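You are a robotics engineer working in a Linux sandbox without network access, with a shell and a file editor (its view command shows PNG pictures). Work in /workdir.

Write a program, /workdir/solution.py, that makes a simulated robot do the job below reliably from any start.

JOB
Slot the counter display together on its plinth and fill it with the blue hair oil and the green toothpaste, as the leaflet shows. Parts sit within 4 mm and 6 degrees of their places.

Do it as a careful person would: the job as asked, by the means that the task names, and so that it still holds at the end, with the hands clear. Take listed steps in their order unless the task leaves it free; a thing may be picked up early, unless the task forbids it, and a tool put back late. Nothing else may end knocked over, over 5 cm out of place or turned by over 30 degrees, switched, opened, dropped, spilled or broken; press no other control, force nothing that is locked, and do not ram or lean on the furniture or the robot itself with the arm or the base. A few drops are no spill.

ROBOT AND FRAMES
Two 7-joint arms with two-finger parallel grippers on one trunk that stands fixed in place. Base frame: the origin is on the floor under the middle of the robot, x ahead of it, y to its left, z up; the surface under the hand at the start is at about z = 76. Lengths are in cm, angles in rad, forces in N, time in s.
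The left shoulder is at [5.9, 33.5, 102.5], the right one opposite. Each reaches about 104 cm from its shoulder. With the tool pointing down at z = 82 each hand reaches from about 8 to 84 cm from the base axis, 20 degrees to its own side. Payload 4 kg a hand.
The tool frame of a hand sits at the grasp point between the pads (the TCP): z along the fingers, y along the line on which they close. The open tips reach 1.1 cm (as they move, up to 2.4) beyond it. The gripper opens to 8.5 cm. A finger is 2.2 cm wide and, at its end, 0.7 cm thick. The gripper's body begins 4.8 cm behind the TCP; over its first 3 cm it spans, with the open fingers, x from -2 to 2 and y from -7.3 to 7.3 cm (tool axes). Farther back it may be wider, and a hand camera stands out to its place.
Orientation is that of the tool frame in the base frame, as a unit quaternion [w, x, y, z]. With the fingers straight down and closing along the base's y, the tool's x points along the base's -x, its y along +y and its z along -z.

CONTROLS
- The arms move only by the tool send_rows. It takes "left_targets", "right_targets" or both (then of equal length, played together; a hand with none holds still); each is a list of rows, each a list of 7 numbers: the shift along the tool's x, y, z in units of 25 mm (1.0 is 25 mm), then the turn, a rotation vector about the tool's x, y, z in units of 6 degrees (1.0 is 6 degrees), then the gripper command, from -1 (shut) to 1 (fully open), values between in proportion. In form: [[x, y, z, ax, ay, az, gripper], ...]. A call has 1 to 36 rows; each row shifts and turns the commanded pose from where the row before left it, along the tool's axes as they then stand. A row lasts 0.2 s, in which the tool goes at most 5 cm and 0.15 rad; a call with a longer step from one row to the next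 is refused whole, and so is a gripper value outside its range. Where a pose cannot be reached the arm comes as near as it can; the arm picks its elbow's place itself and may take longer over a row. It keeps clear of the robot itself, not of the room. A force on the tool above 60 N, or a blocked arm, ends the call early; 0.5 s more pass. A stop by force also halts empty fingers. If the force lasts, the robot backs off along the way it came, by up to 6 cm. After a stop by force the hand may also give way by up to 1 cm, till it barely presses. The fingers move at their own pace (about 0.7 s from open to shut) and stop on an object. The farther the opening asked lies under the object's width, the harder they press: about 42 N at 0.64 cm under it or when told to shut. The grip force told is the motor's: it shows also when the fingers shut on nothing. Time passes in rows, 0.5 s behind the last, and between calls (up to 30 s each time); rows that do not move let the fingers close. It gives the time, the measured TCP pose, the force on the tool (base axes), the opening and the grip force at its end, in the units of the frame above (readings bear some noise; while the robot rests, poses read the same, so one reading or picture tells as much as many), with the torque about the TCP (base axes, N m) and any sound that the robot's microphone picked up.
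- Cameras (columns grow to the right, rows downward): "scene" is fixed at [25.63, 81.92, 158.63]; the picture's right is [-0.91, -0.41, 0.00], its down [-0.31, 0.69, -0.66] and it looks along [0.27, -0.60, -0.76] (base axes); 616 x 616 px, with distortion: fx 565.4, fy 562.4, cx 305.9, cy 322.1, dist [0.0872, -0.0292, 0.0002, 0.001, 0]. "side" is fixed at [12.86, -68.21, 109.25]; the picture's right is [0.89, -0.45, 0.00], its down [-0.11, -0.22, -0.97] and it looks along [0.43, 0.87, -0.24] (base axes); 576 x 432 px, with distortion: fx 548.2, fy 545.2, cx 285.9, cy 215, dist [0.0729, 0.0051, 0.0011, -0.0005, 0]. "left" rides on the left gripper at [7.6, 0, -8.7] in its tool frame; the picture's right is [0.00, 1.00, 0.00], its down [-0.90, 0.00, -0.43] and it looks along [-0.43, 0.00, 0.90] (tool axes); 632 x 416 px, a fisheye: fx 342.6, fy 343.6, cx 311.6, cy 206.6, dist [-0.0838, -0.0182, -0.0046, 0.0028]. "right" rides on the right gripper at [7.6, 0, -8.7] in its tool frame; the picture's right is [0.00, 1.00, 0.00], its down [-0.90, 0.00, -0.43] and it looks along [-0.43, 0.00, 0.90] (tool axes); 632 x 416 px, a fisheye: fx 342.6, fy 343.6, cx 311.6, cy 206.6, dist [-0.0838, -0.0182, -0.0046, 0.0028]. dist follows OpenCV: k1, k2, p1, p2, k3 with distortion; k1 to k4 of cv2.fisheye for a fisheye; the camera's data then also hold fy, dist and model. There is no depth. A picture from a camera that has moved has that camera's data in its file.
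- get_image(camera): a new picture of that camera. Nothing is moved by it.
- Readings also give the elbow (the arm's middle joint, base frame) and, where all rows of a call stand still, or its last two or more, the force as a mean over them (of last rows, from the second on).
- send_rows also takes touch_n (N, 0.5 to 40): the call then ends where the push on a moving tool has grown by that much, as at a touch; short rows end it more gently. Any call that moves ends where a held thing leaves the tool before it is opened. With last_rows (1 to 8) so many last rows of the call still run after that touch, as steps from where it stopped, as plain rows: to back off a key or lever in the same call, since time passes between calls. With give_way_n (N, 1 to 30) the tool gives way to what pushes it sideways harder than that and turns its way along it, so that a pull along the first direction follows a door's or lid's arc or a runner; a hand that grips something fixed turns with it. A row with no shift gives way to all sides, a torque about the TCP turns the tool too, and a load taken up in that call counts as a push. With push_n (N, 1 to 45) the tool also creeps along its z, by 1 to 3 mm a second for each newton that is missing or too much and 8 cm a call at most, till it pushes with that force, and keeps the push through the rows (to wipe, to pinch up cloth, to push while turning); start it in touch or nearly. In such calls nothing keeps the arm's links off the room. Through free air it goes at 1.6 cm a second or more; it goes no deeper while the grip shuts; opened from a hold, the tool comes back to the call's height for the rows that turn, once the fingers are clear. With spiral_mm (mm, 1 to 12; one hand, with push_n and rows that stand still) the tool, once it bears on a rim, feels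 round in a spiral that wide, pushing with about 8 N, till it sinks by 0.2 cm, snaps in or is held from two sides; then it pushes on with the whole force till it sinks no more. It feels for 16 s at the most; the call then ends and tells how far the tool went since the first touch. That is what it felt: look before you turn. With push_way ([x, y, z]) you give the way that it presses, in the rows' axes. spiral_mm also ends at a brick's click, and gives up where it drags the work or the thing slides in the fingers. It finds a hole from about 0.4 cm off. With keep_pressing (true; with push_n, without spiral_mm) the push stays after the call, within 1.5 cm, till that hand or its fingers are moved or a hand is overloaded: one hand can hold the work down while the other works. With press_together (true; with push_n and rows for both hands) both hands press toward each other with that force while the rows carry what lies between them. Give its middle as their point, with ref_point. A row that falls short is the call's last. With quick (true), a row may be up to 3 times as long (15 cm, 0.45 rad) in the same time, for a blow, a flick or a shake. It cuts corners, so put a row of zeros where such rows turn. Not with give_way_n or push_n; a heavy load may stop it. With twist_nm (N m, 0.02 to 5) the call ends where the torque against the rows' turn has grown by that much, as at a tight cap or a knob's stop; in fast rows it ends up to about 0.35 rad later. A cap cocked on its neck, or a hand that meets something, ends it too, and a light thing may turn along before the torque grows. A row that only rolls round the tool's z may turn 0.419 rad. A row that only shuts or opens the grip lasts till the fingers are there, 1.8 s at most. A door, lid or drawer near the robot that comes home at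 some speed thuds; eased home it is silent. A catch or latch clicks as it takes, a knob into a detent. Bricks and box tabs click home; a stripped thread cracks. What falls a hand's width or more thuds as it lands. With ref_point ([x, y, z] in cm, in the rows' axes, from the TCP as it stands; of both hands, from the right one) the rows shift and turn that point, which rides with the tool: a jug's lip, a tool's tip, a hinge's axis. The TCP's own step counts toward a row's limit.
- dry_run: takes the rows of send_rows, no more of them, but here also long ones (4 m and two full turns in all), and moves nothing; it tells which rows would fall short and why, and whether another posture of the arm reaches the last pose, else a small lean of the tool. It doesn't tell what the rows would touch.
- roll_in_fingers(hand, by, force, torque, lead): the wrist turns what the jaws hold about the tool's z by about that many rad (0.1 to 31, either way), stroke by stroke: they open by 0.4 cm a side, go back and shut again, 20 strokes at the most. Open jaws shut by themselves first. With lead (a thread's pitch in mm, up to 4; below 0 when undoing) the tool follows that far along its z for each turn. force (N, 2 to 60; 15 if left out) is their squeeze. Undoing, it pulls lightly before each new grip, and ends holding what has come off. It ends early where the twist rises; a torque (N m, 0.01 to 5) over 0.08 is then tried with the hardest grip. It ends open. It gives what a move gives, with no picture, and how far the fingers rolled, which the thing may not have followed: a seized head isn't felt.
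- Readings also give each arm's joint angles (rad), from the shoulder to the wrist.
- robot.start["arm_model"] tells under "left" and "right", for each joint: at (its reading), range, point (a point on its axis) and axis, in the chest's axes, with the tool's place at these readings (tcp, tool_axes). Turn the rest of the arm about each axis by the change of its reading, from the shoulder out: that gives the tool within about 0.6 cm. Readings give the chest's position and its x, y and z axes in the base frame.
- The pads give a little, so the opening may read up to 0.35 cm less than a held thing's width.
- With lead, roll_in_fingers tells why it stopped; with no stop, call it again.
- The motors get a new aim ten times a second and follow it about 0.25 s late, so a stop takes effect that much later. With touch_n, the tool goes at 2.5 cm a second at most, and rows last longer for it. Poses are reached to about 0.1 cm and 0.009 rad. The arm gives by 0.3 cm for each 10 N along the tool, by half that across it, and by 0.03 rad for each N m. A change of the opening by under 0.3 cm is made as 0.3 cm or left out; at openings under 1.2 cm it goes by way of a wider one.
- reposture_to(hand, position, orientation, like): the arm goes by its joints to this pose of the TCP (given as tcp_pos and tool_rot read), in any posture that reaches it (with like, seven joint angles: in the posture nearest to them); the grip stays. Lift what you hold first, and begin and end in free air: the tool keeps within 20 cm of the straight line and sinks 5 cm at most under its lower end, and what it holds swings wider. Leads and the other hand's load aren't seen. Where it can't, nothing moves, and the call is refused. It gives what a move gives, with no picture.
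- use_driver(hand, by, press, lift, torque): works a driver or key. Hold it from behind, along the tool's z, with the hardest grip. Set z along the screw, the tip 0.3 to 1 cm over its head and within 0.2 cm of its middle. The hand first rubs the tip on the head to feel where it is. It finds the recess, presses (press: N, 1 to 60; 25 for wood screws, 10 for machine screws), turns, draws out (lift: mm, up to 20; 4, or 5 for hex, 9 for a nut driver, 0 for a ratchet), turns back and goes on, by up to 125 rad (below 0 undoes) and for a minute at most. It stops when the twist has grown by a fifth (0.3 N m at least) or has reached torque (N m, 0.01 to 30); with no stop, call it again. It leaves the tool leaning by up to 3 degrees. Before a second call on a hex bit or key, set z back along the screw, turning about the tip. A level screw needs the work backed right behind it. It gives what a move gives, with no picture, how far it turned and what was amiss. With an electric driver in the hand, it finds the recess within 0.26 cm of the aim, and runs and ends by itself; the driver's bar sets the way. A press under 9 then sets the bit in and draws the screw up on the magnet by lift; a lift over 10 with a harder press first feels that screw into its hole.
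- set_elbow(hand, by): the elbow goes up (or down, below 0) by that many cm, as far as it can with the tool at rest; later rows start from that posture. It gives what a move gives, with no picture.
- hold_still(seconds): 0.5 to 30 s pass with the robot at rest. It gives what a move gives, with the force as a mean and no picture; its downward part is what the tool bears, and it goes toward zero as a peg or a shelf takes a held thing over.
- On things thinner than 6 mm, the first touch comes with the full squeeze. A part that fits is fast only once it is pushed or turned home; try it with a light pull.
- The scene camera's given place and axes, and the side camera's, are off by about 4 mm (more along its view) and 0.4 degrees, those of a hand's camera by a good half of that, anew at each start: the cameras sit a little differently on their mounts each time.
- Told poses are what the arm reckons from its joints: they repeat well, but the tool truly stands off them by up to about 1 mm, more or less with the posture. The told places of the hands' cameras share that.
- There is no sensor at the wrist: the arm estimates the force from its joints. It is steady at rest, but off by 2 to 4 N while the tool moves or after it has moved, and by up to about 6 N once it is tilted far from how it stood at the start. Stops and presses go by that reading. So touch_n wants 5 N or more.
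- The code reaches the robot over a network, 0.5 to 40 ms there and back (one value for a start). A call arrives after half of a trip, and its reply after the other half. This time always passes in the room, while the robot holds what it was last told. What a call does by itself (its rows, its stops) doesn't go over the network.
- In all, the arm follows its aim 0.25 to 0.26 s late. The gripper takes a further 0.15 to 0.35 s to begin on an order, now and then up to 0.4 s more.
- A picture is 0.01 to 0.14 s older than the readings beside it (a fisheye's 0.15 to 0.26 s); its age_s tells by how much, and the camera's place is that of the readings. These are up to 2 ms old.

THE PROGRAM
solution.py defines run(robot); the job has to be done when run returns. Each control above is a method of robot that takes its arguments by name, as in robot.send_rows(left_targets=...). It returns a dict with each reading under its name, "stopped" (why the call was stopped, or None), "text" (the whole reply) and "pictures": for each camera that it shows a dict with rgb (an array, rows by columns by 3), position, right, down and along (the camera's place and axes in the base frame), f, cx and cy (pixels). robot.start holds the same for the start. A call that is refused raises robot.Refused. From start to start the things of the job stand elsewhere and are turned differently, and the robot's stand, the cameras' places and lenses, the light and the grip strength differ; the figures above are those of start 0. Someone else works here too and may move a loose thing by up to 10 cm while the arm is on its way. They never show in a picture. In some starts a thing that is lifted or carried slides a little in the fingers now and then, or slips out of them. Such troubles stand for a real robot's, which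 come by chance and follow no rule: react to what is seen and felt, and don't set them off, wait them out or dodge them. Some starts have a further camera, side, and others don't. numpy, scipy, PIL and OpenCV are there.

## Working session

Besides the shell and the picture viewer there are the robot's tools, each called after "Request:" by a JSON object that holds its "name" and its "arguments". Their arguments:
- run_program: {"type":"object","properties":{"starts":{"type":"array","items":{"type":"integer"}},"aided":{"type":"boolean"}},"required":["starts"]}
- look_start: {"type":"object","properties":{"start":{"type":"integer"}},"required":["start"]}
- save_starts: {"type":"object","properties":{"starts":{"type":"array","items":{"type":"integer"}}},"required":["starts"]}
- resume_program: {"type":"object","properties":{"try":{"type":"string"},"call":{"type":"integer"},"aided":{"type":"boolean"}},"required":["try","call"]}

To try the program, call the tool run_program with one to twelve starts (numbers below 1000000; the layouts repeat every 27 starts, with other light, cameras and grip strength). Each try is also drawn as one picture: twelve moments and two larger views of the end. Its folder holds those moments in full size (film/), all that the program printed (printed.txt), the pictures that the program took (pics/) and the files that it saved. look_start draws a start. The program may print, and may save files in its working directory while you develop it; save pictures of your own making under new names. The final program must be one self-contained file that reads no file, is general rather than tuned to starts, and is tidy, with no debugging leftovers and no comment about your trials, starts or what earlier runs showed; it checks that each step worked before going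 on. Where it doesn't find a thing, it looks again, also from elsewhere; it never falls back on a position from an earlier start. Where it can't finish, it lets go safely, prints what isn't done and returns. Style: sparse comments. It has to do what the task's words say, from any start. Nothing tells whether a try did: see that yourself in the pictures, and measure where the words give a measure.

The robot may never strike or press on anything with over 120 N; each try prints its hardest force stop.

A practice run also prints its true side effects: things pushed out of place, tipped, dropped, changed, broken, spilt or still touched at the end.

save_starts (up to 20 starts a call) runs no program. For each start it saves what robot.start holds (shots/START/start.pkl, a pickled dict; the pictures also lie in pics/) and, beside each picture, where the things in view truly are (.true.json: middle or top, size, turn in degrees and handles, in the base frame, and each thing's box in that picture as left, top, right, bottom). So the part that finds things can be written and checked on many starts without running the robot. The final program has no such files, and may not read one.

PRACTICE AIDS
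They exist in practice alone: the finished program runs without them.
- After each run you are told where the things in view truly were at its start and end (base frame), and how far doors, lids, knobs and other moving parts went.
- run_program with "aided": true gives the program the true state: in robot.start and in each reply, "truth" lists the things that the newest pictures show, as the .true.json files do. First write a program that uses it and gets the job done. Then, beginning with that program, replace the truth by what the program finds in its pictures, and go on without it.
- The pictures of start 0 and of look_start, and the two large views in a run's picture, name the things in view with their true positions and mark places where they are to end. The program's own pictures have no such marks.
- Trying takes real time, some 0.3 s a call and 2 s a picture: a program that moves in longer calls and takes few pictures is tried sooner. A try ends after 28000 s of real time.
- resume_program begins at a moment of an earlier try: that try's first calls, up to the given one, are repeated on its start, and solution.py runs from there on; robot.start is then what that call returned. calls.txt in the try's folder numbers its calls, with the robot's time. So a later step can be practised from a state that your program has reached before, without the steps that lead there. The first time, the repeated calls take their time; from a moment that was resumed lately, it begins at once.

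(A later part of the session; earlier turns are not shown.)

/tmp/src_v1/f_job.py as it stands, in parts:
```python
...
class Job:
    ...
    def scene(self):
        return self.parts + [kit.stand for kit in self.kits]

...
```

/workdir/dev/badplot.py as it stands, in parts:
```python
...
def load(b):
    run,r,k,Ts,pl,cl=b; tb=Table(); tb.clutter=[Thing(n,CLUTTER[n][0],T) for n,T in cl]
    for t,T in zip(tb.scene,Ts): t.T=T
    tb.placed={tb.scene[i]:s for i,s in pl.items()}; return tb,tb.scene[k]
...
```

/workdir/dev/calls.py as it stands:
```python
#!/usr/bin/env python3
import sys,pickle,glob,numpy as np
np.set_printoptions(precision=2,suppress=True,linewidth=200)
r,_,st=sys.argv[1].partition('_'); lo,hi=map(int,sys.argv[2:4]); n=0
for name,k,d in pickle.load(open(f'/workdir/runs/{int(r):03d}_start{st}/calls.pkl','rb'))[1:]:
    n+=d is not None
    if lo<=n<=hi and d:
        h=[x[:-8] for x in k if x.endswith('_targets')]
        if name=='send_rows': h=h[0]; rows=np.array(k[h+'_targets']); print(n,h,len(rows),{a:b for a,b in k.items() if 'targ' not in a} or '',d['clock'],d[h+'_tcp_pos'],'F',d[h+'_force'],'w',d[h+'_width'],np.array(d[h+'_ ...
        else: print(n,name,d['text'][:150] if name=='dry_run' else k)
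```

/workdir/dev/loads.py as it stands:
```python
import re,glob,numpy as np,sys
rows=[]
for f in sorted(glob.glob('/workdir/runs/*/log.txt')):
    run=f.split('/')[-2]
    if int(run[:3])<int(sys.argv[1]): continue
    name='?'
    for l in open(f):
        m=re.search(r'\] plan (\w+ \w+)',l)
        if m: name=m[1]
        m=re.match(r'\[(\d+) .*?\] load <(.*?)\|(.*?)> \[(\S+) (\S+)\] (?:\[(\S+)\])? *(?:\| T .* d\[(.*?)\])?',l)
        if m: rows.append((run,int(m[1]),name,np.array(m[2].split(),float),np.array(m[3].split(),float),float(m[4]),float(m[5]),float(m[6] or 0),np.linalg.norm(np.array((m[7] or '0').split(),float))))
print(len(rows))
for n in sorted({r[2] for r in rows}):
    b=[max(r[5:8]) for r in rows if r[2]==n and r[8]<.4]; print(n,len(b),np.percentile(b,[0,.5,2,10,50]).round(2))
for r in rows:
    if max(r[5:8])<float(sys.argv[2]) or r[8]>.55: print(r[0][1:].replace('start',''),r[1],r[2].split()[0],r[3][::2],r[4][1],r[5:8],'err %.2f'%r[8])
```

Request:
{"name": "run_program", "arguments": {"starts": [13,12,107,108,109,110], "aided": true}}

```text
start 13: the program ran to its end; ended at 1083 s after 733 calls; force stops 0; side effects: none; picture: runs/027_start13/film.png
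truly, at the start (base frame, cm): display plinth middle [49.8, 25.2, 77.1], turned -11.0 degrees; blue side panel middle [57.6, 61.1, 84.8], turned -97.0 degrees; blue side panel middle [56.6, 53.2, 84.8], turned -97.0 degrees; red shelf middle [46.6, -0.1, 77.8], turned -91.0 degrees; yellow shelf middle [54.2, -0.3, 77.8], turned -91.0 degrees; header card middle [43.5, 56.4, 80.2], turned -77.0 degrees; blue hair oil bottle middle [61.6, 4.9, 81.8], turned -91.0 degrees; green toothpaste carton middle [67.6, 4.8, 82.1], turned -91.0 degrees; blue hair oil bottle middle [61.6, 0.1, 81.8], turned -91.0 degrees; green toothpaste carton middle [67.6, 0.0, 82.1], turned -91.0 degrees; blue hair oil bottle middle [61.5, -4.7, 81.8], turned -91.0 degrees; green toothpaste carton middle [67.5, -4.8, 82.1], turned -91.0 degrees; blue hair oil bottle middle [61.5, -9.5, 81.8], turned -91.0 degrees; green toothpaste carton middle [67.5, -9.6, 82.1], turned -91.0 degrees; blue hair oil bottle middle [61.4, -14.3, 81.8], turned -91.0 degrees; green toothpaste carton middle [67.4, -14.4, 82.1], turned -91.0 degrees
truly, at the end (base frame, cm): display plinth middle [49.8, 25.2, 77.1], turned -11.0 degrees; blue side panel middle [60.4, 23.2, 84.8], turned -11.0 degrees; blue side panel middle [39.2, 27.3, 84.8], turned -11.0 degrees; red shelf middle [49.1, 21.9, 81.4], turned -11.0 degrees; yellow shelf middle [50.1, 26.9, 83.4], turned 169.0 degrees; header card middle [50.8, 30.2, 92.8], turned 169.0 degrees; blue hair oil bottle middle [56.5, 20.5, 83.4], turned -11.0 degrees; green toothpaste carton middle [57.5, 25.5, 83.7], turned -11.0 degrees; blue hair oil bottle middle [52.8, 21.2, 83.4], turned -10.0 degrees; green toothpaste carton middle [53.8, 26.1, 83.7],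 turned 169.0 degrees; blue hair oil bottle middle [49.1, 22.0, 83.4], turned -11.0 degrees; green toothpaste carton middle [50.1, 26.9, 83.7], turned 169.0 degrees; blue hair oil bottle middle [45.4, 22.7, 83.4], turned -11.0 degrees; green toothpaste carton middle [46.4, 27.7, 83.7], turned 169.0 degrees; blue hair oil bottle middle [41.5, 23.3, 83.4], turned -11.0 degrees; green toothpaste carton middle [42.7, 28.4, 83.7], turned -12.0 degrees
placed 15 worst [.20 1.00]

start 12: the program ran to its end; ended at 1089 s after 759 calls; force stops 0; side effects: none; picture: runs/027_start12/film.png
truly, at the start (base frame, cm): display plinth middle [54.9, 23.9, 77.1], turned -86.0 degrees; blue side panel middle [52.9, 50.7, 84.8], turned -87.0 degrees; blue side panel middle [53.3, 42.7, 84.8], turned -87.0 degrees; red shelf middle [41.0, -6.7, 77.8], turned -90.0 degrees; yellow shelf middle [48.6, -6.6, 77.8], turned -90.0 degrees; header card middle [36.7, 54.4, 80.2], turned -87.0 degrees; blue hair oil bottle middle [56.8, 2.5, 81.8], turned -92.0 degrees; green toothpaste carton middle [62.8, 2.4, 82.1], turned -92.0 degrees; blue hair oil bottle middle [56.7, -2.3, 81.8], turned -92.0 degrees; green toothpaste carton middle [62.7, -2.4, 82.1], turned -92.0 degrees; blue hair oil bottle middle [56.6, -7.1, 81.8], turned -92.0 degrees; green toothpaste carton middle [62.6, -7.2, 82.1], turned -92.0 degrees; blue hair oil bottle middle [56.5, -11.9, 81.8], turned -92.0 degrees; green toothpaste carton middle [62.5, -12.0, 82.1], turned -92.0 degrees; blue hair oil bottle middle [56.3, -16.7, 81.8], turned -92.0 degrees; green toothpaste carton middle [62.3, -16.8, 82.1], turned -92.0 degrees
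truly, at the end (base frame, cm): display plinth middle [54.8, 23.8, 77.1], turned -87.0 degrees; blue side panel middle [54.2, 34.6, 84.8], turned -87.0 degrees; blue side panel middle [55.4, 13.1, 84.8], turned -87.0 degrees; red shelf middle [51.4, 23.7, 81.4], turned -86.0 degrees; yellow shelf middle [56.5, 24.0, 83.4], turned -87.0 degrees; header card middle [59.8, 24.1, 92.8], turned -87.0 degrees; blue hair oil bottle middle [50.9, 31.3, 83.4], turned -86.0 degrees; green toothpaste carton middle [56.0, 31.5, 83.7], turned -87.0 degrees; blue hair oil bottle middle [51.2, 27.4, 83.4], turned -87.0 degrees; green toothpaste carton middle [56.3, 27.8, 83.7], turned -87.0 degrees; blue hair oil bottle middle [51.4, 23.7, 83.4], turned -86.0 degrees; green toothpaste carton middle [56.5, 23.9, 83.7], turned -86.0 degrees; blue hair oil bottle middle [51.6, 19.8, 83.4], turned -86.0 degrees; green toothpaste carton middle [56.7, 20.1, 83.7], turned -87.0 degrees; blue hair oil bottle middle [51.9, 16.0, 83.4], turned -86.0 degrees; green toothpaste carton middle [56.9, 16.5, 83.7], turned -87.0 degrees
placed 15 worst [.20 1.00]

start 107: the program ran to its end; ended at 1096 s after 777 calls; force stops 0; side effects: none; picture: runs/027_start107/film.png
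truly, at the start (base frame, cm): display plinth middle [56.1, 23.5, 77.1], turned -16.0 degrees; blue side panel middle [62.8, 55.3, 84.8], turned -100.0 degrees; blue side panel middle [61.4, 47.4, 84.8], turned -100.0 degrees; red shelf middle [51.4, -14.1, 77.8], turned -87.0 degrees; yellow shelf middle [59.0, -13.7, 77.8], turned -87.0 degrees; header card middle [47.4, 51.4, 80.2], turned -80.0 degrees; blue hair oil bottle middle [67.4, 4.6, 81.8], turned -93.0 degrees; green toothpaste carton middle [73.3, 4.3, 82.1], turned -93.0 degrees; blue hair oil bottle middle [67.1, -0.2, 81.8], turned -93.0 degrees; green toothpaste carton middle [73.1, -0.5, 82.1], turned -93.0 degrees; blue hair oil bottle middle [66.8, -5.0, 81.8], turned -93.0 degrees; green toothpaste carton middle [72.8, -5.3, 82.1], turned -93.0 degrees; blue hair oil bottle middle [66.6, -9.7, 81.8], turned -93.0 degrees; green toothpaste carton middle [72.6, -10.1, 82.1], turned -93.0 degrees; blue hair oil bottle middle [66.3, -14.5, 81.8], turned -93.0 degrees; green toothpaste carton middle [72.3, -14.9, 82.1], turned -93.0 degrees
truly, at the end (base frame, cm): display plinth middle [56.1, 23.5, 77.1], turned -16.0 degrees; blue side panel middle [66.4, 20.4, 84.8], turned -16.0 degrees; blue side panel middle [45.7, 26.5, 84.8], turned -16.0 degrees; red shelf middle [55.2, 20.2, 81.4], turned -16.0 degrees; yellow shelf middle [56.5, 25.0, 83.4], turned 164.0 degrees; header card middle [57.5, 28.3, 92.8], turned 164.0 degrees; blue hair oil bottle middle [62.4, 18.1, 83.4], turned -16.0 degrees; green toothpaste carton middle [63.9, 22.9, 83.7], turned -16.0 degrees; blue hair oil bottle middle [58.8, 19.2, 83.4], turned -16.0 degrees; green toothpaste carton middle [60.1, 23.9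, 83.7], turned -16.0 degrees; blue hair oil bottle middle [55.1, 20.2, 83.4], turned -16.0 degrees; green toothpaste carton middle [56.5, 25.0, 83.7], turned -17.0 degrees; blue hair oil bottle middle [51.5, 21.3, 83.4], turned -17.0 degrees; green toothpaste carton middle [52.9, 26.1, 83.7], turned -17.0 degrees; blue hair oil bottle middle [47.8, 22.3, 83.4], turned -16.0 degrees; green toothpaste carton middle [49.2, 27.2, 83.7], turned -16.0 degrees
placed 15 worst [.22 1.00]

start 108: the program ran to its end; ended at 1087 s after 736 calls; force stops 0; side effects: none; picture: runs/027_start108/film.png
truly, at the start (base frame, cm): display plinth middle [48.3, 18.1, 77.1], turned 161.0 degrees; blue side panel middle [54.1, 48.0, 84.8], turned -102.0 degrees; blue side panel middle [52.4, 40.2, 84.8], turned -102.0 degrees; red shelf middle [41.9, -12.6, 77.8], turned -82.0 degrees; yellow shelf middle [49.4, -11.5, 77.8], turned -82.0 degrees; header card middle [36.5, 47.8, 80.2], turned -96.0 degrees; blue hair oil bottle middle [62.2, -2.2, 81.8], turned -101.0 degrees; green toothpaste carton middle [68.1, -3.4, 82.1], turned -101.0 degrees; blue hair oil bottle middle [61.3, -6.9, 81.8], turned -101.0 degrees; green toothpaste carton middle [67.2, -8.1, 82.1], turned -101.0 degrees; blue hair oil bottle middle [60.4, -11.6, 81.8], turned -101.0 degrees; green toothpaste carton middle [66.3, -12.8, 82.1], turned -101.0 degrees; blue hair oil bottle middle [59.4, -16.4, 81.8], turned -101.0 degrees; green toothpaste carton middle [65.3, -17.5, 82.1], turned -101.0 degrees; blue hair oil bottle middle [58.5, -21.1, 81.8], turned -101.0 degrees; green toothpaste carton middle [64.4, -22.2, 82.1], turned -101.0 degrees
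truly, at the end (base frame, cm): display plinth middle [48.3, 18.1, 77.1], turned 161.0 degrees; blue side panel middle [58.5, 14.6, 84.8], turned -19.0 degrees; blue side panel middle [38.1, 21.5, 84.8], turned -19.0 degrees; red shelf middle [47.2, 14.8, 81.4], turned -19.0 degrees; yellow shelf middle [48.8, 19.7, 83.4], turned -19.0 degrees; header card middle [50.0, 22.9, 92.8], turned 161.0 degrees; blue hair oil bottle middle [54.3, 12.3, 83.4], turned -18.0 degrees; green toothpaste carton middle [56.1, 17.2, 83.7], turned -19.0 degrees; blue hair oil bottle middle [50.8, 13.6, 83.4], turned -18.0 degrees; green toothpaste carton middle [52.4, 18.4, 83.7], turned 161.0 degrees; blue hair oil bottle middle [47.3, 14.8, 83.4], turned -18.0 degrees; green toothpaste carton middle [48.8, 19.7, 83.7], turned -19.0 degrees; blue hair oil bottle middle [43.6, 16.0, 83.4], turned -19.0 degrees; green toothpaste carton middle [45.1, 20.8, 83.7], turned -19.0 degrees; blue hair oil bottle middle [39.9, 17.3, 83.4], turned -19.0 degrees; green toothpaste carton middle [41.7, 22.1, 83.7], turned -19.0 degrees
placed 15 worst [.22 1.00]

start 109: the program ran to its end; ended at 1100 s after 728 calls; force stops 0; side effects: none; picture: runs/027_start109/film.png
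truly, at the start (base frame, cm): display plinth middle [50.8, 20.7, 77.1], turned 40.0 degrees; blue side panel middle [57.4, 50.3, 84.8], turned -97.0 degrees; blue side panel middle [56.4, 42.4, 84.8], turned -97.0 degrees; red shelf middle [46.8, -9.0, 77.8], turned -83.0 degrees; yellow shelf middle [54.3, -8.0, 77.8], turned -83.0 degrees; header card middle [40.3, 48.5, 80.2], turned -86.0 degrees; blue hair oil bottle middle [63.1, -1.3, 81.8], turned -86.0 degrees; green toothpaste carton middle [69.1, -0.9, 82.1], turned -86.0 degrees; blue hair oil bottle middle [63.4, -6.1, 81.8], turned -86.0 degrees; green toothpaste carton middle [69.4, -5.7, 82.1], turned -86.0 degrees; blue hair oil bottle middle [63.8, -10.9, 81.8], turned -86.0 degrees; green toothpaste carton middle [69.8, -10.5, 82.1], turned -86.0 degrees; blue hair oil bottle middle [64.1, -15.7, 81.8], turned -86.0 degrees; green toothpaste carton middle [70.1, -15.3, 82.1], turned -86.0 degrees; blue hair oil bottle middle [64.4, -20.5, 81.8], turned -86.0 degrees; green toothpaste carton middle [70.4, -20.1, 82.1], turned -86.0 degrees
truly, at the end (base frame, cm): display plinth middle [50.8, 20.7, 77.1], turned 40.0 degrees; blue side panel middle [59.1, 27.6, 84.8], turned -140.0 degrees; blue side panel middle [42.6, 13.7, 84.8], turned -140.0 degrees; red shelf middle [48.8, 23.3, 81.4], turned -140.0 degrees; yellow shelf middle [52.0, 19.4, 83.4], turned -140.0 degrees; header card middle [54.1, 16.8, 92.8], turned -140.0 degrees; blue hair oil bottle middle [54.5, 28.1, 83.4], turned 40.0 degrees; green toothpaste carton middle [57.8, 24.3, 83.7], turned -140.0 degrees; blue hair oil bottle middle [51.7, 25.6, 83.4], turned 40.0 degrees; green toothpaste carton middle [54.8, 21.9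, 83.7], turned -140.0 degrees; blue hair oil bottle middle [48.8, 23.2, 83.4], turned 40.0 degrees; green toothpaste carton middle [51.9, 19.3, 83.7], turned -140.0 degrees; blue hair oil bottle middle [45.9, 20.9, 83.4], turned 40.0 degrees; green toothpaste carton middle [49.0, 16.8, 83.7], turned -140.0 degrees; blue hair oil bottle middle [42.9, 18.4, 83.4], turned 40.0 degrees; green toothpaste carton middle [46.2, 14.5, 83.7], turned 41.0 degrees
placed 15 worst [.23 1.00]

start 110: the program ran to its end; ended at 1123 s after 784 calls; force stops 0; side effects: none; picture: runs/027_start110/film.png
truly, at the start (base frame, cm): display plinth middle [49.7, 9.9, 77.1], turned 77.0 degrees; blue side panel middle [51.1, 43.8, 84.8], turned -91.0 degrees; blue side panel middle [50.9, 35.8, 84.8], turned -91.0 degrees; red shelf middle [41.4, -21.5, 77.8], turned -87.0 degrees; yellow shelf middle [49.0, -21.1, 77.8], turned -87.0 degrees; header card middle [36.7, 40.2, 80.2], turned -94.0 degrees; blue hair oil bottle middle [57.4, -11.8, 81.8], turned -85.0 degrees; green toothpaste carton middle [63.3, -11.2, 82.1], turned -85.0 degrees; blue hair oil bottle middle [57.8, -16.5, 81.8], turned -85.0 degrees; green toothpaste carton middle [63.8, -16.0, 82.1], turned -85.0 degrees; blue hair oil bottle middle [58.3, -21.3, 81.8], turned -85.0 degrees; green toothpaste carton middle [64.2, -20.8, 82.1], turned -85.0 degrees; blue hair oil bottle middle [58.7, -26.1, 81.8], turned -85.0 degrees; green toothpaste carton middle [64.7, -25.5, 82.1], turned -85.0 degrees; blue hair oil bottle middle [59.2, -30.9, 81.8], turned -85.0 degrees; green toothpaste carton middle [65.1, -30.3, 82.1], turned -85.0 degrees
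truly, at the end (base frame, cm): display plinth middle [49.7, 9.9, 77.1], turned 77.0 degrees; blue side panel middle [52.1, 20.4, 84.8], turned -103.0 degrees; blue side panel middle [47.1, -0.7, 84.8], turned -103.0 degrees; red shelf middle [46.4, 10.6, 81.4], turned -103.0 degrees; yellow shelf middle [51.3, 9.5, 83.4], turned -104.0 degrees; header card middle [54.6, 8.6, 92.8], turned -103.0 degrees; blue hair oil bottle middle [48.2, 18.0, 83.4], turned -104.0 degrees; green toothpaste carton middle [53.1, 16.8, 83.7], turned -104.0 degrees; blue hair oil bottle middle [47.3, 14.3, 83.4], turned -103.0 degrees; green toothpaste carton middle [52.2, 13.1, 83.7], turned -104.0 degrees; blue hair oil bottle middle [46.4, 10.7, 83.4], turned -103.0 degrees; green toothpaste carton middle [51.3, 9.5, 83.7], turned -104.0 degrees; blue hair oil bottle middle [45.5, 6.9, 83.4], turned -103.0 degrees; green toothpaste carton middle [50.4, 5.9, 83.7], turned -104.0 degrees; blue hair oil bottle middle [44.7, 3.2, 83.4], turned -104.0 degrees; green toothpaste carton middle [49.5, 2.1, 83.7], turned -104.0 degrees
placed 15 worst [.19 1.00]
```

```bash
cd /workdir && cp -r src /tmp/src_v6; python3 dev/loads.py 27 .76; grep -B1 -A2 "lifted False" runs/027*/log.txt | cut -c6-190; tail -qn1 runs/027*/log.txt; cat dev/tries.sh; bash dev/tries.sh 27
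```

```text
364
hair oil 120 [0.83 0.84 0.87 0.92 1.  ]
header card 24 [0.91 0.91 0.92 0.94 0.98]
red shelf 24 [0.9  0.9  0.9  0.93 1.  ]
side panel 52 [0.8  0.81 0.82 0.86 0.92]
toothpaste carton 120 [0.56 0.66 0.74 0.85 1.02]
yellow shelf 24 [0.91 0.91 0.92 0.95 0.99]
27_107 275 toothpaste [ 0.02 -0.06] -0.7 (0.75, 0.75, 0.7) err 0.12
27_107 323 toothpaste [-0.    0.01] -0.7 (0.73, 0.62, 0.56) err 0.10
27_110 265 toothpaste [-0.03 -0.07] 0.4 (0.74, 0.74, 0.7) err 0.08
27_13 269 toothpaste [-0.07 -0.03] -0.0 (0.56, 0.53, 0.5) err 0.23
[777 t1096 p255] END real 1417.84 cpu 170.19 rss 718
[736 t1087 p215] END real 1303.07 cpu 120.28 rss 719
[728 t1100 p195] END real 1286.81 cpu 121.28 rss 717
[784 t1122 p251] END real 1385.62 cpu 139.95 rss 719
[759 t1089 p211] END real 1300.78 cpu 121.50 rss 721
[733 t1083 p219] END real 1340.05 cpu 155.21 rss 718
#!/bin/bash
# attempts.pecks per placed part
for d in /workdir/runs/$(printf %03d $1)_*; do echo -n "${d##*start}: "; grep -E " entry | down |PLACED" $d/log.txt | awk '{ if ($4=="entry") a++; else if ($4=="down") n++; else {printf "%s%s%d ", substr($5,1,1), (a>1? a"x":""), n; a=0;n=0} }'; echo; done
107: s1 s1 y3 r1 t1 t1 t1 t1 t1 h1 h1 h1 h1 h1 h1 
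108: s1 s1 y1 r1 t1 t1 t1 t1 t1 h1 h1 h1 h1 h1 h1 
109: s1 s1 y1 r1 t1 t1 t1 t1 t1 h1 h1 h1 h1 h1 h1 
110: s1 s1 y1 r1 t1 t1 t1 t1 t1 h1 h1 h1 h1 h1 h1 
12: s2x3 s1 y1 r1 t1 t1 t1 t1 t1 h1 h1 h1 h1 h1 h1 
13: s1 s1 y1 r1 t1 t1 t1 t1 t1 h1 h1 h1 h1 h1 h1 
```

View /workdir/runs/027_start109/film.png

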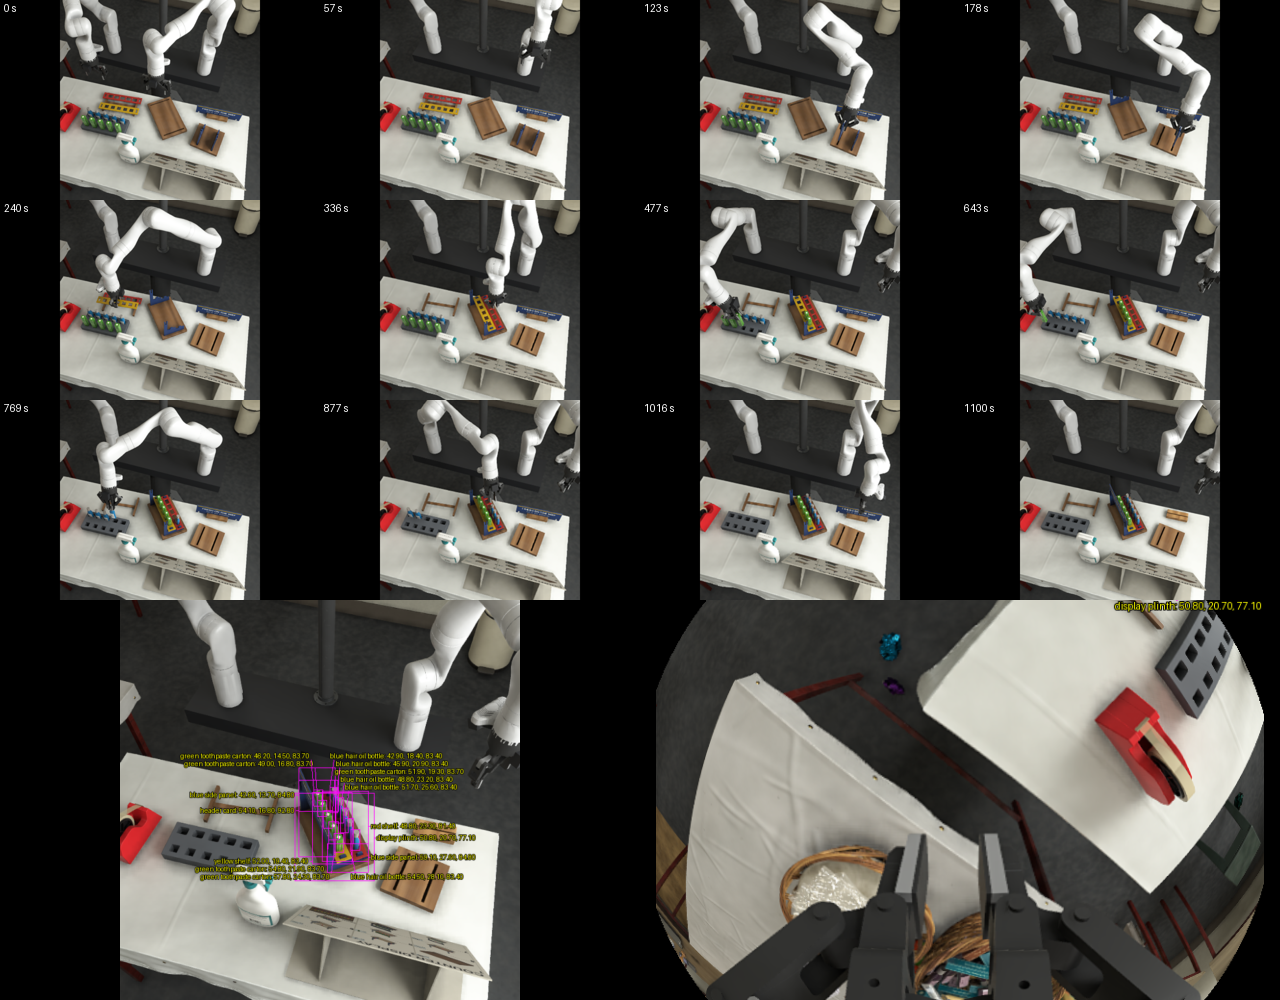

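```bash
cd /workdir && python3 dev/slides.py 27; ls runs/027_start109 runs/027_start109/film; python3 -c "
import json,glob
d=json.load(open(glob.glob('/workdir/shots/1/pics/*scene.true.json')[0])); print(type(d), d.keys() if isinstance(d,dict) else ''); 
print([ (k,v) for k,v in d.items() if k!='things'] if isinstance(d,dict) else '', (d['things'] if isinstance(d,dict) else d)[0])"
```

```text
27_start107 
27_start108 
27_start109 
27_start110 
027_start12 
027_start13 
runs/027_start109:
calls.pkl
calls.txt
film
film.png
log.txt
pics
printed.txt
solution.py

runs/027_start109/film:
00_0s.png
01_57s.png
02_123s.png
03_178s.png
04_240s.png
05_336s.png
06_477s.png
07_643s.png
08_769s.png
09_877s.png
10_1016s.png
11_1100s.png
<class 'dict'> dict_keys(['time_s', 'things'])
[('time_s', 0.0)] {'name': 'display plinth', 'centre': [50.8, 20.7, 77.1], 'size': [25.0, 15.0, 2.2], 'yaw': 40.0, 'tilt': 0, 'foot_top_z': [76.0, 78.2], 'box': [284, 315, 446, 392]}
```

```bash
cd /workdir && cat dev/slides.py; for n in 15 16 17 18 19 23 25 26; do python3 dev/slides.py $n | cut -c1-150; done; for f in runs/01[3-9]*/log.txt runs/023*/log.txt; do n=$(grep -c "left the tool" $f); [ $n -gt 0 ] && echo -n "${f:5:11}:$n "; done
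```

```text
exec(open('/workdir/dev/common.py').read())
for d in sorted(sum([glob.glob(f'/workdir/runs/{int(a):03d}_*') for a in sys.argv[1:]],[])):
    calls=pickle.load(open(d+'/calls.pkl','rb')); prev={}; n=0; out=[]
    for name,k,c in calls:
        n+=name!='start' and c is not None
        if not c or 'left_tcp_pos' not in c or not c.get('truth'): continue
        tr=c['truth']['things'] if isinstance(c['truth'],dict) else c['truth']
        for h in HANDS:
            if c[h+'_grasp_force']>1.5 and c[h+'_width']>.2:
                T=tool_pose(c,h); ts=[t for t in tr if t['name'] in NAMES and NAMES[t['name']] is not PLINTH]
                if h in prev:
                    nm,p,i0=prev[h]; t=min((t for t in ts if t['name']==nm),key=lambda t:np.linalg.norm(apply(inv(T),t['centre'])-p)); q=apply(inv(T),t['centre'])
                    if .3<np.linalg.norm(q-p)<5: out.append(f"{n}(+{n-i0}) {SN[NAMES[nm]]} {np.round(q-p,1)} F{c[h+'_grasp_force']:.0f}{' touch' if c['stopped'] else ''}")
                    prev[h]=nm,q,i0
                else:
                    w=c[h+'_width']; sh=[CARTON] if 1.75<w<2.2 else [BOTTLE] if 1.3<w<1.75 else [PANEL,HEADER] if w<.8 else [YELLOW,RED]
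                    t=min((t for t in ts if NAMES[t['name']] in sh),key=lambda t:np.linalg.norm((t['centre']-apply(T,Z))*[1,1,.2])); prev[h]=t['name'],apply(inv(T),t['centre']),n
            else: prev.pop(h,None)
    print(d[-11:],'; '.join(o for o in out if 'touch' not in o))
015_start31 231(+2) carton [0.3 0.  1.2] F7; 275(+2) carton [0.  0.  1.5] F7; 533(+5) bottle [-0.   0.   0.4] F16
015_start37 
015_start39 146(+5) yellow [ 0.  -0.   0.6] F26; 523(+12) bottle [0.1 0.  0.3] F26; 557(+5) bottle [0.  0.  0.4] F16
015_start41 218(+5) carton [-0.1  0.3  0.1] F6; 219(+6) carton [-0.  -0.3  0. ] F6; 259(+5) carton [-0.3  0.2  0. ] F6; 302(+5) carton [-0.3  0.1 -0. 
016_start17 62(+6) panel [0.2 0.  0.4] F37; 105(+2) carton [-0.  -0.1  4.1] F39; 210(+14) panel [ 0.3 -0.  -0.1] F37
016_start20 151(+5) yellow [ 0.1 -0.   0.6] F20
016_start21 60(+5) panel [0.4 0.  1. ] F32; 216(+2) carton [ 0.  -0.   1.6] F8; 706(+4) carton [ 0.1 -0.   0.3] F8; 1031(+5) header [0.  0.1 0.3] F29
016_start22 225(+6) carton [-0.3 -0.3  0.3] F7; 408(+4) carton [-0.2 -0.   0.3] F4; 586(+2) red [ 0.7 -0.   3.2] F24
017_start17 103(+5) panel [-0.1  0.1  0.4] F38
017_start20 272(+2) carton [0.3 0.  1.4] F4; 363(+2) carton [0.4 0.  1.9] F5
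023_start23 878(+5) bottle [-2.4 -0.1 -0.8] F34
023_start25 63(+5) panel [-0.   0.1  0.4] F34; 352(+2) carton [0.2 0.1 1.2] F6
025_start10 94(+2) panel [ 1.9 -0.1  3.4] F20; 113(+21) panel [-0.2  0.4 -0.2] F20; 347(+17) red [ 0.1 -0.  -0.7] F14
025_start12 145(+2) carton [-0.   0.   4.2] F21; 148(+5) carton [ 0.9  2.  -0.8] F20
025_start13 
025_start15 254(+2) panel [ 1.9 -1.5  3.3] F24
025_start18 92(+2) yellow [0.4 1.3 3.8] F26; 875(+2) yellow [-2.1 -0.   3.5] F26
/025_start4 62(+2) panel [ 0.7 -0.   1.7] F38; 99(+2) carton [ 0.1 -0.1  4.1] F39; 205(+2) carton [-0.  -0.1  4. ] F38; 219(+16) carton [-0.7  2.2 -1.
026_start10 
026_start12 
026_start13 68(+9) panel [-0.1 -0.3  0.2] F32
/026_start4 129(+8) panel [-0.2 -0.   0.5] F38; 191(+17) panel [-0.2  1.   2.6] F38; 192(+18) panel [-0.6  1.4 -0.8] F39; 193(+19) panel [-0.2 -2.3  0
014_start53:4 016_start21:3 017_start20:2 Traceback (most recent call last):
  File "/workdir/dev/slides.py", line 3, in <module>
    calls=pickle.load(open(d+'/calls.pkl','rb')); prev={}; n=0; out=[]
                      ~~~~^^^^^^^^^^^^^^^^^^^^^
FileNotFoundError: [Errno 2] No such file or directory: '/workdir/runs/018_start20/calls.pkl'
Traceback (most recent call last):
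  File "/workdir/dev/slides.py", line 3, in <module>
    calls=pickle.load(open(d+'/calls.pkl','rb')); prev={}; n=0; out=[]
                      ~~~~^^^^^^^^^^^^^^^^^^^^^
FileNotFoundError: [Errno 2] No such file or directory: '/workdir/runs/019_start3/calls.pkl'
```

```bash
cd /workdir && cat > /tmp/t6.py <<'EOF'
import sys; sys.argv=['',15,0]
import io,contextlib
with contextlib.redirect_stdout(io.StringIO()): exec(open('/workdir/dev/loads.py').read())
from collections import defaultdict
D=defaultdict(list)
for r in rows:
    D[r[0]]
    if r[3][2]>.45 and r[8]<.5: D[r[0]].append((r[1],r[2][:4],float(r[3][2])))
for k,v in D.items(): print(k,v)
EOF
python3 /tmp/t6.py; python3 dev/calls.py 15_31 226 234 0 | cut -c1-150;  python3 dev/calls.py 25_10 90 96 0 | cut -c1-150
```

```text
015_start31 [(240, 'toot', 1.21), (284, 'toot', 1.51)]
015_start37 []
015_start39 [(563, 'hair', 0.46)]
015_start41 []
016_start17 [(160, 'side', 4.13)]
016_start20 []
016_start21 [(64, 'side', 0.83)]
016_start22 []
017_start17 []
017_start20 []
022_start45 []
023_start23 []
023_start25 [(360, 'toot', 1.09)]
024_start14 []
024_start17 []
024_start20 []
024_start9 [(299, 'toot', 0.83)]
025_start10 []
025_start12 []
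025_start13 []
025_start15 []
025_start18 []
025_start4 []
026_start10 []
026_start12 []
026_start13 []
026_start4 []
027_start107 []
027_start108 []
027_start109 []
027_start110 []
027_start12 []
027_start13 [(639, 'hair', 0.51)]
226 left 1  331.9 [63.42, 10.16, 92.71] F [0.5, 1.2, -0.5] w 3.24 [ 0.56  0.92  0.37  0.83 -0.17  1.5   1.07] 
227 left 1  332.8 [63.32, 10.28, 91.18] F [2.2, 0.5, -1.9] w 3.29 [ 0.56  0.92  0.37  0.87 -0.18  1.45  1.07] 
228 left 8 {'touch_n': 10} 334.9 [63.35, 10.3, 87.11] F [0.3, -0.4, -0.7] w 3.24 [ 0.56  0.95  0.35  0.94 -0.18  1.35  1.07] 
229 left 1  336.1 [63.35, 10.29, 87.14] F [0.3, -0.3, -0.7] w 1.89 [ 0.56  0.95  0.35  0.94 -0.18  1.35  1.07] 
230 hold_still {'seconds': 0.6}
231 left 7 {'touch_n': 20} 339.6 [63.36, 10.3, 91.15] F [0.3, 0.8, -2.0] w 1.89 [ 0.56  0.92  0.35  0.88 -0.17  1.45  1.07] 
232 dry_run every row is in reach
233 dry_run every row is in reach
234 left 25  345.2 [55.07, 30.31, 97.12] F [1.3, 0.2, -0.9] w 1.89 [0.1  0.41 0.05 1.6  0.01 1.   2.88] 
90 left 1  173.9 [60.86, 50.87, 86.66] F [0.8, -0.4, -1.2] w 2.65 [-0.17  0.59  0.13  1.77  0.12  0.38  2.75] 
91 left 8 {'touch_n': 10} 176.0 [60.95, 50.85, 82.72] F [0.0, 1.1, -1.0] w 2.65 [-0.17  0.67  0.13  1.8   0.13  0.28  2.72] 
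92 left 1  177.4 [60.94, 50.85, 82.71] F [-0.1, 1.0, -1.0] w 0.59 [-0.17  0.67  0.13  1.8   0.13  0.28  2.72] 
93 hold_still {'seconds': 0.6}
94 left 7 {'touch_n': 20} 180.8 [60.93, 50.93, 86.73] F [2.0, -0.1, -3.0] w 0.59 [-0.18  0.59  0.11  1.77  0.14  0.39  2.73] 
95 dry_run every row is in reach
96 dry_run every row is in reach
```

Request:
{"name": "run_program", "arguments": {"starts": [31,21,17,20,53,25], "aided": true}}

```text
start 31: the program ran to its end; ended at 1126 s after 751 calls; force stops 0; side effects: none; picture: runs/028_start31/film.png
truly, at the start (base frame, cm): display plinth middle [47.9, 27.2, 77.1], turned -169.0 degrees; blue side panel middle [52.9, 59.8, 84.8], turned -81.0 degrees; blue side panel middle [54.2, 51.9, 84.8], turned -81.0 degrees; red shelf middle [40.3, 0.1, 77.8], turned -85.0 degrees; yellow shelf middle [47.9, 0.7, 77.8], turned -85.0 degrees; header card middle [40.5, 55.8, 80.2], turned -87.0 degrees; blue hair oil bottle middle [57.5, 9.2, 81.8], turned -79.0 degrees; green toothpaste carton middle [63.4, 10.4, 82.1], turned -79.0 degrees; blue hair oil bottle middle [58.5, 4.5, 81.8], turned -79.0 degrees; green toothpaste carton middle [64.4, 5.7, 82.1], turned -79.0 degrees; blue hair oil bottle middle [59.4, -0.2, 81.8], turned -79.0 degrees; green toothpaste carton middle [65.3, 1.0, 82.1], turned -79.0 degrees; blue hair oil bottle middle [60.4, -4.9, 81.8], turned -79.0 degrees; green toothpaste carton middle [66.3, -3.7, 82.1], turned -79.0 degrees; blue hair oil bottle middle [61.3, -9.6, 81.8], turned -79.0 degrees; green toothpaste carton middle [67.2, -8.4, 82.1], turned -79.0 degrees
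truly, at the end (base frame, cm): display plinth middle [47.9, 27.2, 77.1], turned -169.0 degrees; blue side panel middle [58.6, 29.2, 84.8], turned 11.0 degrees; blue side panel middle [37.3, 25.2, 84.8], turned 11.0 degrees; red shelf middle [48.6, 23.9, 81.4], turned 10.0 degrees; yellow shelf middle [47.6, 28.8, 83.4], turned 11.0 degrees; header card middle [47.0, 32.2, 92.8], turned -169.0 degrees; blue hair oil bottle middle [56.0, 25.2, 83.4], turned 11.0 degrees; green toothpaste carton middle [55.0, 30.3, 83.7], turned 11.0 degrees; blue hair oil bottle middle [52.3, 24.6, 83.4], turned 11.0 degrees; green toothpaste carton middle [51.5, 29.6, 83.7], turned 11.0 degrees; blue hair oil bottle middle [48.6, 23.9, 83.4], turned 10.0 degrees; green toothpaste carton middle [47.5, 28.9, 83.7], turned -169.0 degrees; blue hair oil bottle middle [44.8, 23.1, 83.4], turned 11.0 degrees; green toothpaste carton middle [43.9, 28.1, 83.7], turned -169.0 degrees; blue hair oil bottle middle [41.1, 22.5, 83.4], turned 12.0 degrees; green toothpaste carton middle [40.2, 27.5, 83.7], turned -169.0 degrees
placed 15 worst [.19 1.00]

start 21: the program ran to its end; ended at 1090 s after 732 calls; force stops 0; side effects: none; picture: runs/028_start21/film.png
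truly, at the start (base frame, cm): display plinth middle [46.0, 23.5, 77.1], turned 11.0 degrees; blue side panel middle [53.7, 53.7, 84.8], turned -73.0 degrees; blue side panel middle [56.1, 46.0, 84.8], turned -73.0 degrees; red shelf middle [40.8, -7.1, 77.8], turned -76.0 degrees; yellow shelf middle [48.2, -5.3, 77.8], turned -76.0 degrees; header card middle [40.3, 50.4, 80.2], turned -101.0 degrees; blue hair oil bottle middle [59.2, 1.9, 81.8], turned -92.0 degrees; green toothpaste carton middle [65.2, 1.7, 82.1], turned -92.0 degrees; blue hair oil bottle middle [59.0, -2.9, 81.8], turned -92.0 degrees; green toothpaste carton middle [65.0, -3.1, 82.1], turned -92.0 degrees; blue hair oil bottle middle [58.8, -7.7, 81.8], turned -92.0 degrees; green toothpaste carton middle [64.8, -7.9, 82.1], turned -92.0 degrees; blue hair oil bottle middle [58.6, -12.5, 81.8], turned -92.0 degrees; green toothpaste carton middle [64.6, -12.7, 82.1], turned -92.0 degrees; blue hair oil bottle middle [58.4, -17.3, 81.8], turned -92.0 degrees; green toothpaste carton middle [64.4, -17.5, 82.1], turned -92.0 degrees
truly, at the end (base frame, cm): display plinth middle [46.0, 23.5, 77.1], turned 11.0 degrees; blue side panel middle [56.6, 25.6, 84.8], turned 11.0 degrees; blue side panel middle [35.4, 21.5, 84.8], turned 11.0 degrees; red shelf middle [46.7, 20.3, 81.4], turned 11.0 degrees; yellow shelf middle [45.7, 25.2, 83.4], turned 11.0 degrees; header card middle [45.0, 28.6, 92.8], turned -169.0 degrees; blue hair oil bottle middle [54.1, 21.6, 83.4], turned 11.0 degrees; green toothpaste carton middle [53.2, 26.5, 83.7], turned 11.0 degrees; blue hair oil bottle middle [50.4, 20.9, 83.4], turned 11.0 degrees; green toothpaste carton middle [49.4, 26.0, 83.7], turned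 -169.0 degrees; blue hair oil bottle middle [46.6, 20.2, 83.4], turned 11.0 degrees; green toothpaste carton middle [45.7, 25.1, 83.7], turned -169.0 degrees; blue hair oil bottle middle [43.0, 19.5, 83.4], turned 12.0 degrees; green toothpaste carton middle [42.0, 24.4, 83.7], turned 11.0 degrees; blue hair oil bottle middle [39.3, 18.8, 83.4], turned 12.0 degrees; green toothpaste carton middle [38.3, 23.7, 83.7], turned 11.0 degrees
placed 15 worst [.16 1.00]

start 17: the program ran to its end; ended at 1105 s after 739 calls; force stops 0; side effects: none; picture: runs/028_start17/film.png
truly, at the start (base frame, cm): display plinth middle [44.0, 23.3, 77.1], turned 93.0 degrees; blue side panel middle [51.3, 53.8, 84.8], turned -88.0 degrees; blue side panel middle [51.6, 45.8, 84.8], turned -88.0 degrees; red shelf middle [40.2, -4.8, 77.8], turned -81.0 degrees; yellow shelf middle [47.7, -3.6, 77.8], turned -81.0 degrees; header card middle [39.0, 51.7, 80.2], turned -93.0 degrees; blue hair oil bottle middle [58.2, 8.6, 81.8], turned -81.0 degrees; green toothpaste carton middle [64.2, 9.5, 82.1], turned -81.0 degrees; blue hair oil bottle middle [58.9, 3.8, 81.8], turned -81.0 degrees; green toothpaste carton middle [64.9, 4.7, 82.1], turned -81.0 degrees; blue hair oil bottle middle [59.7, -0.9, 81.8], turned -81.0 degrees; green toothpaste carton middle [65.6, 0.0, 82.1], turned -81.0 degrees; blue hair oil bottle middle [60.4, -5.7, 81.8], turned -81.0 degrees; green toothpaste carton middle [66.3, -4.8, 82.1], turned -81.0 degrees; blue hair oil bottle middle [61.1, -10.4, 81.8], turned -81.0 degrees; green toothpaste carton middle [67.0, -9.5, 82.1], turned -81.0 degrees
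truly, at the end (base frame, cm): display plinth middle [44.0, 23.3, 77.1], turned 93.0 degrees; blue side panel middle [43.3, 34.1, 84.8], turned -87.0 degrees; blue side panel middle [44.7, 12.5, 84.8], turned -87.0 degrees; red shelf middle [40.6, 23.1, 81.4], turned -86.0 degrees; yellow shelf middle [45.7, 23.5, 83.4], turned -86.0 degrees; header card middle [49.0, 23.6, 92.8], turned -86.0 degrees; blue hair oil bottle middle [40.2, 30.7, 83.4], turned -86.0 degrees; green toothpaste carton middle [45.2, 31.0, 83.7], turned -86.0 degrees; blue hair oil bottle middle [40.3, 27.0, 83.4], turned -86.0 degrees; green toothpaste carton middle [45.4, 27.2, 83.7], turned -86.0 degrees; blue hair oil bottle middle [40.6, 23.1, 83.4], turned -87.0 degrees; green toothpaste carton middle [45.8, 23.4, 83.7], turned -86.0 degrees; blue hair oil bottle middle [40.9, 19.3, 83.4], turned -87.0 degrees; green toothpaste carton middle [45.9, 19.6, 83.7], turned -86.0 degrees; blue hair oil bottle middle [41.1, 15.5, 83.4], turned -86.0 degrees; green toothpaste carton middle [46.2, 16.0, 83.7], turned -86.0 degrees
placed 15 worst [.23 1.00]

start 20: the program ran to its end; ended at 1087 s after 799 calls; force stops 0; side effects: none; picture: runs/028_start20/film.png
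truly, at the start (base frame, cm): display plinth middle [46.8, 15.1, 77.1], turned -88.0 degrees; blue side panel middle [55.8, 43.8, 84.8], turned -61.0 degrees; blue side panel middle [59.6, 36.8, 84.8], turned -61.0 degrees; red shelf middle [46.4, -17.0, 77.8], turned -88.0 degrees; yellow shelf middle [54.0, -16.7, 77.8], turned -88.0 degrees; header card middle [41.4, 46.7, 80.2], turned -78.0 degrees; blue hair oil bottle middle [61.9, 1.2, 81.8], turned -85.0 degrees; green toothpaste carton middle [67.8, 1.7, 82.1], turned -85.0 degrees; blue hair oil bottle middle [62.3, -3.6, 81.8], turned -85.0 degrees; green toothpaste carton middle [68.3, -3.0, 82.1], turned -85.0 degrees; blue hair oil bottle middle [62.8, -8.4, 81.8], turned -85.0 degrees; green toothpaste carton middle [68.7, -7.8, 82.1], turned -85.0 degrees; blue hair oil bottle middle [63.2, -13.2, 81.8], turned -85.0 degrees; green toothpaste carton middle [69.2, -12.6, 82.1], turned -85.0 degrees; blue hair oil bottle middle [63.7, -17.9, 81.8], turned -85.0 degrees; green toothpaste carton middle [69.7, -17.4, 82.1], turned -85.0 degrees
truly, at the end (base frame, cm): display plinth middle [46.8, 15.1, 77.1], turned -88.0 degrees; blue side panel middle [46.4, 25.9, 84.8], turned -88.0 degrees; blue side panel middle [47.0, 4.3, 84.8], turned -88.0 degrees; red shelf middle [43.3, 15.0, 81.4], turned -88.0 degrees; yellow shelf middle [48.4, 15.2, 83.4], turned -88.0 degrees; header card middle [51.8, 15.2, 92.8], turned -88.0 degrees; blue hair oil bottle middle [43.1, 22.6, 83.4], turned -88.0 degrees; green toothpaste carton middle [48.2, 22.7, 83.7], turned -89.0 degrees; blue hair oil bottle middle [43.2, 18.8, 83.4], turned -88.0 degrees; green toothpaste carton middle [48.3, 18.9, 83.7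], turned -88.0 degrees; blue hair oil bottle middle [43.3, 15.0, 83.4], turned -88.0 degrees; green toothpaste carton middle [48.5, 15.1, 83.7], turned -88.0 degrees; blue hair oil bottle middle [43.5, 11.1, 83.4], turned -88.0 degrees; green toothpaste carton middle [48.5, 11.3, 83.7], turned -88.0 degrees; blue hair oil bottle middle [43.6, 7.3, 83.4], turned -89.0 degrees; green toothpaste carton middle [48.7, 7.7, 83.7], turned -88.0 degrees
placed 15 worst [.18 1.00]

start 53: the program ran to its end; ended at 1249 s after 846 calls; force stops 0; side effects: none; picture: runs/028_start53/film.png
truly, at the start (base frame, cm): display plinth middle [56.1, 23.5, 77.1], turned -16.0 degrees; blue side panel middle [62.8, 55.3, 84.8], turned -100.0 degrees; blue side panel middle [61.4, 47.4, 84.8], turned -100.0 degrees; red shelf middle [51.4, -14.1, 77.8], turned -87.0 degrees; yellow shelf middle [59.0, -13.8, 77.8], turned -87.0 degrees; header card middle [47.4, 51.3, 80.2], turned -80.0 degrees; blue hair oil bottle middle [67.4, 4.6, 81.8], turned -93.0 degrees; green toothpaste carton middle [73.3, 4.3, 82.1], turned -93.0 degrees; blue hair oil bottle middle [67.1, -0.2, 81.8], turned -93.0 degrees; green toothpaste carton middle [73.1, -0.5, 82.1], turned -93.0 degrees; blue hair oil bottle middle [66.8, -5.0, 81.8], turned -93.0 degrees; green toothpaste carton middle [72.8, -5.3, 82.1], turned -93.0 degrees; blue hair oil bottle middle [66.6, -9.8, 81.8], turned -93.0 degrees; green toothpaste carton middle [72.6, -10.1, 82.1], turned -93.0 degrees; blue hair oil bottle middle [66.3, -14.6, 81.8], turned -93.0 degrees; green toothpaste carton middle [72.3, -14.9, 82.1], turned -93.0 degrees
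truly, at the end (base frame, cm): display plinth middle [56.1, 23.5, 77.1], turned -16.0 degrees; blue side panel middle [66.5, 20.4, 84.8], turned -16.0 degrees; blue side panel middle [45.7, 26.5, 84.8], turned -16.0 degrees; red shelf middle [55.2, 20.3, 81.4], turned -16.0 degrees; yellow shelf middle [56.5, 25.0, 83.4], turned 164.0 degrees; header card middle [57.6, 28.4, 92.8], turned 164.0 degrees; blue hair oil bottle middle [62.5, 18.0, 83.4], turned -16.0 degrees; green toothpaste carton middle [63.8, 22.9, 83.7], turned -16.0 degrees; blue hair oil bottle middle [58.8, 19.1, 83.4], turned -16.0 degrees; green toothpaste carton middle [60.1, 24.0, 83.7], turned -16.0 degrees; blue hair oil bottle middle [55.1, 20.2, 83.4], turned -16.0 degrees; green toothpaste carton middle [56.5, 25.0, 83.7], turned -16.0 degrees; blue hair oil bottle middle [51.5, 21.3, 83.4], turned -16.0 degrees; green toothpaste carton middle [52.8, 26.1, 83.7], turned -16.0 degrees; blue hair oil bottle middle [47.8, 22.4, 83.4], turned -16.0 degrees; green toothpaste carton middle [49.3, 27.1, 83.7], turned -16.0 degrees
189: the red shelf slipped out of the fingers
229: the fingers did not get hold of the red shelf
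placed 15 worst [.16 .00]

start 25: the program ran to its end; ended at 1066 s after 712 calls; force stops 0; side effects: none; picture: runs/028_start25/film.png
truly, at the start (base frame, cm): display plinth middle [55.1, 28.5, 77.1], turned -88.0 degrees; blue side panel middle [54.1, 56.4, 84.8], turned -98.0 degrees; blue side panel middle [53.0, 48.5, 84.8], turned -98.0 degrees; red shelf middle [41.9, -8.0, 77.8], turned -94.0 degrees; yellow shelf middle [49.5, -8.5, 77.8], turned -94.0 degrees; header card middle [37.1, 51.6, 80.2], turned -100.0 degrees; blue hair oil bottle middle [57.9, 6.9, 81.8], turned -86.0 degrees; green toothpaste carton middle [63.9, 7.3, 82.1], turned -86.0 degrees; blue hair oil bottle middle [58.3, 2.1, 81.8], turned -86.0 degrees; green toothpaste carton middle [64.3, 2.5, 82.1], turned -86.0 degrees; blue hair oil bottle middle [58.6, -2.7, 81.8], turned -86.0 degrees; green toothpaste carton middle [64.6, -2.2, 82.1], turned -86.0 degrees; blue hair oil bottle middle [58.9, -7.4, 81.8], turned -86.0 degrees; green toothpaste carton middle [64.9, -7.0, 82.1], turned -86.0 degrees; blue hair oil bottle middle [59.3, -12.2, 81.8], turned -86.0 degrees; green toothpaste carton middle [65.3, -11.8, 82.1], turned -86.0 degrees
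truly, at the end (base frame, cm): display plinth middle [55.1, 28.5, 77.1], turned -88.0 degrees; blue side panel middle [54.7, 39.4, 84.8], turned -88.0 degrees; blue side panel middle [55.5, 17.7, 84.8], turned -88.0 degrees; red shelf middle [51.7, 28.4, 81.4], turned -88.0 degrees; yellow shelf middle [56.8, 28.5, 83.4], turned -88.0 degrees; header card middle [60.2, 28.7, 92.8], turned -88.0 degrees; blue hair oil bottle middle [51.4, 35.9, 83.4], turned -88.0 degrees; green toothpaste carton middle [56.5, 36.2, 83.7], turned -88.0 degrees; blue hair oil bottle middle [51.5, 32.3, 83.4], turned -88.0 degrees; green toothpaste carton middle [56.6, 32.2, 83.7], turned -87.0 degrees; blue hair oil bottle middle [51.7, 28.3, 83.4], turned -88.0 degrees; green toothpaste carton middle [56.8, 28.6, 83.7], turned -88.0 degrees; blue hair oil bottle middle [51.8, 24.5, 83.4], turned -88.0 degrees; green toothpaste carton middle [56.9, 24.8, 83.7], turned -88.0 degrees; blue hair oil bottle middle [52.0, 20.8, 83.4], turned -88.0 degrees; green toothpaste carton middle [57.1, 21.0, 83.7], turned -88.0 degrees
placed 15 worst [.17 1.00]
```

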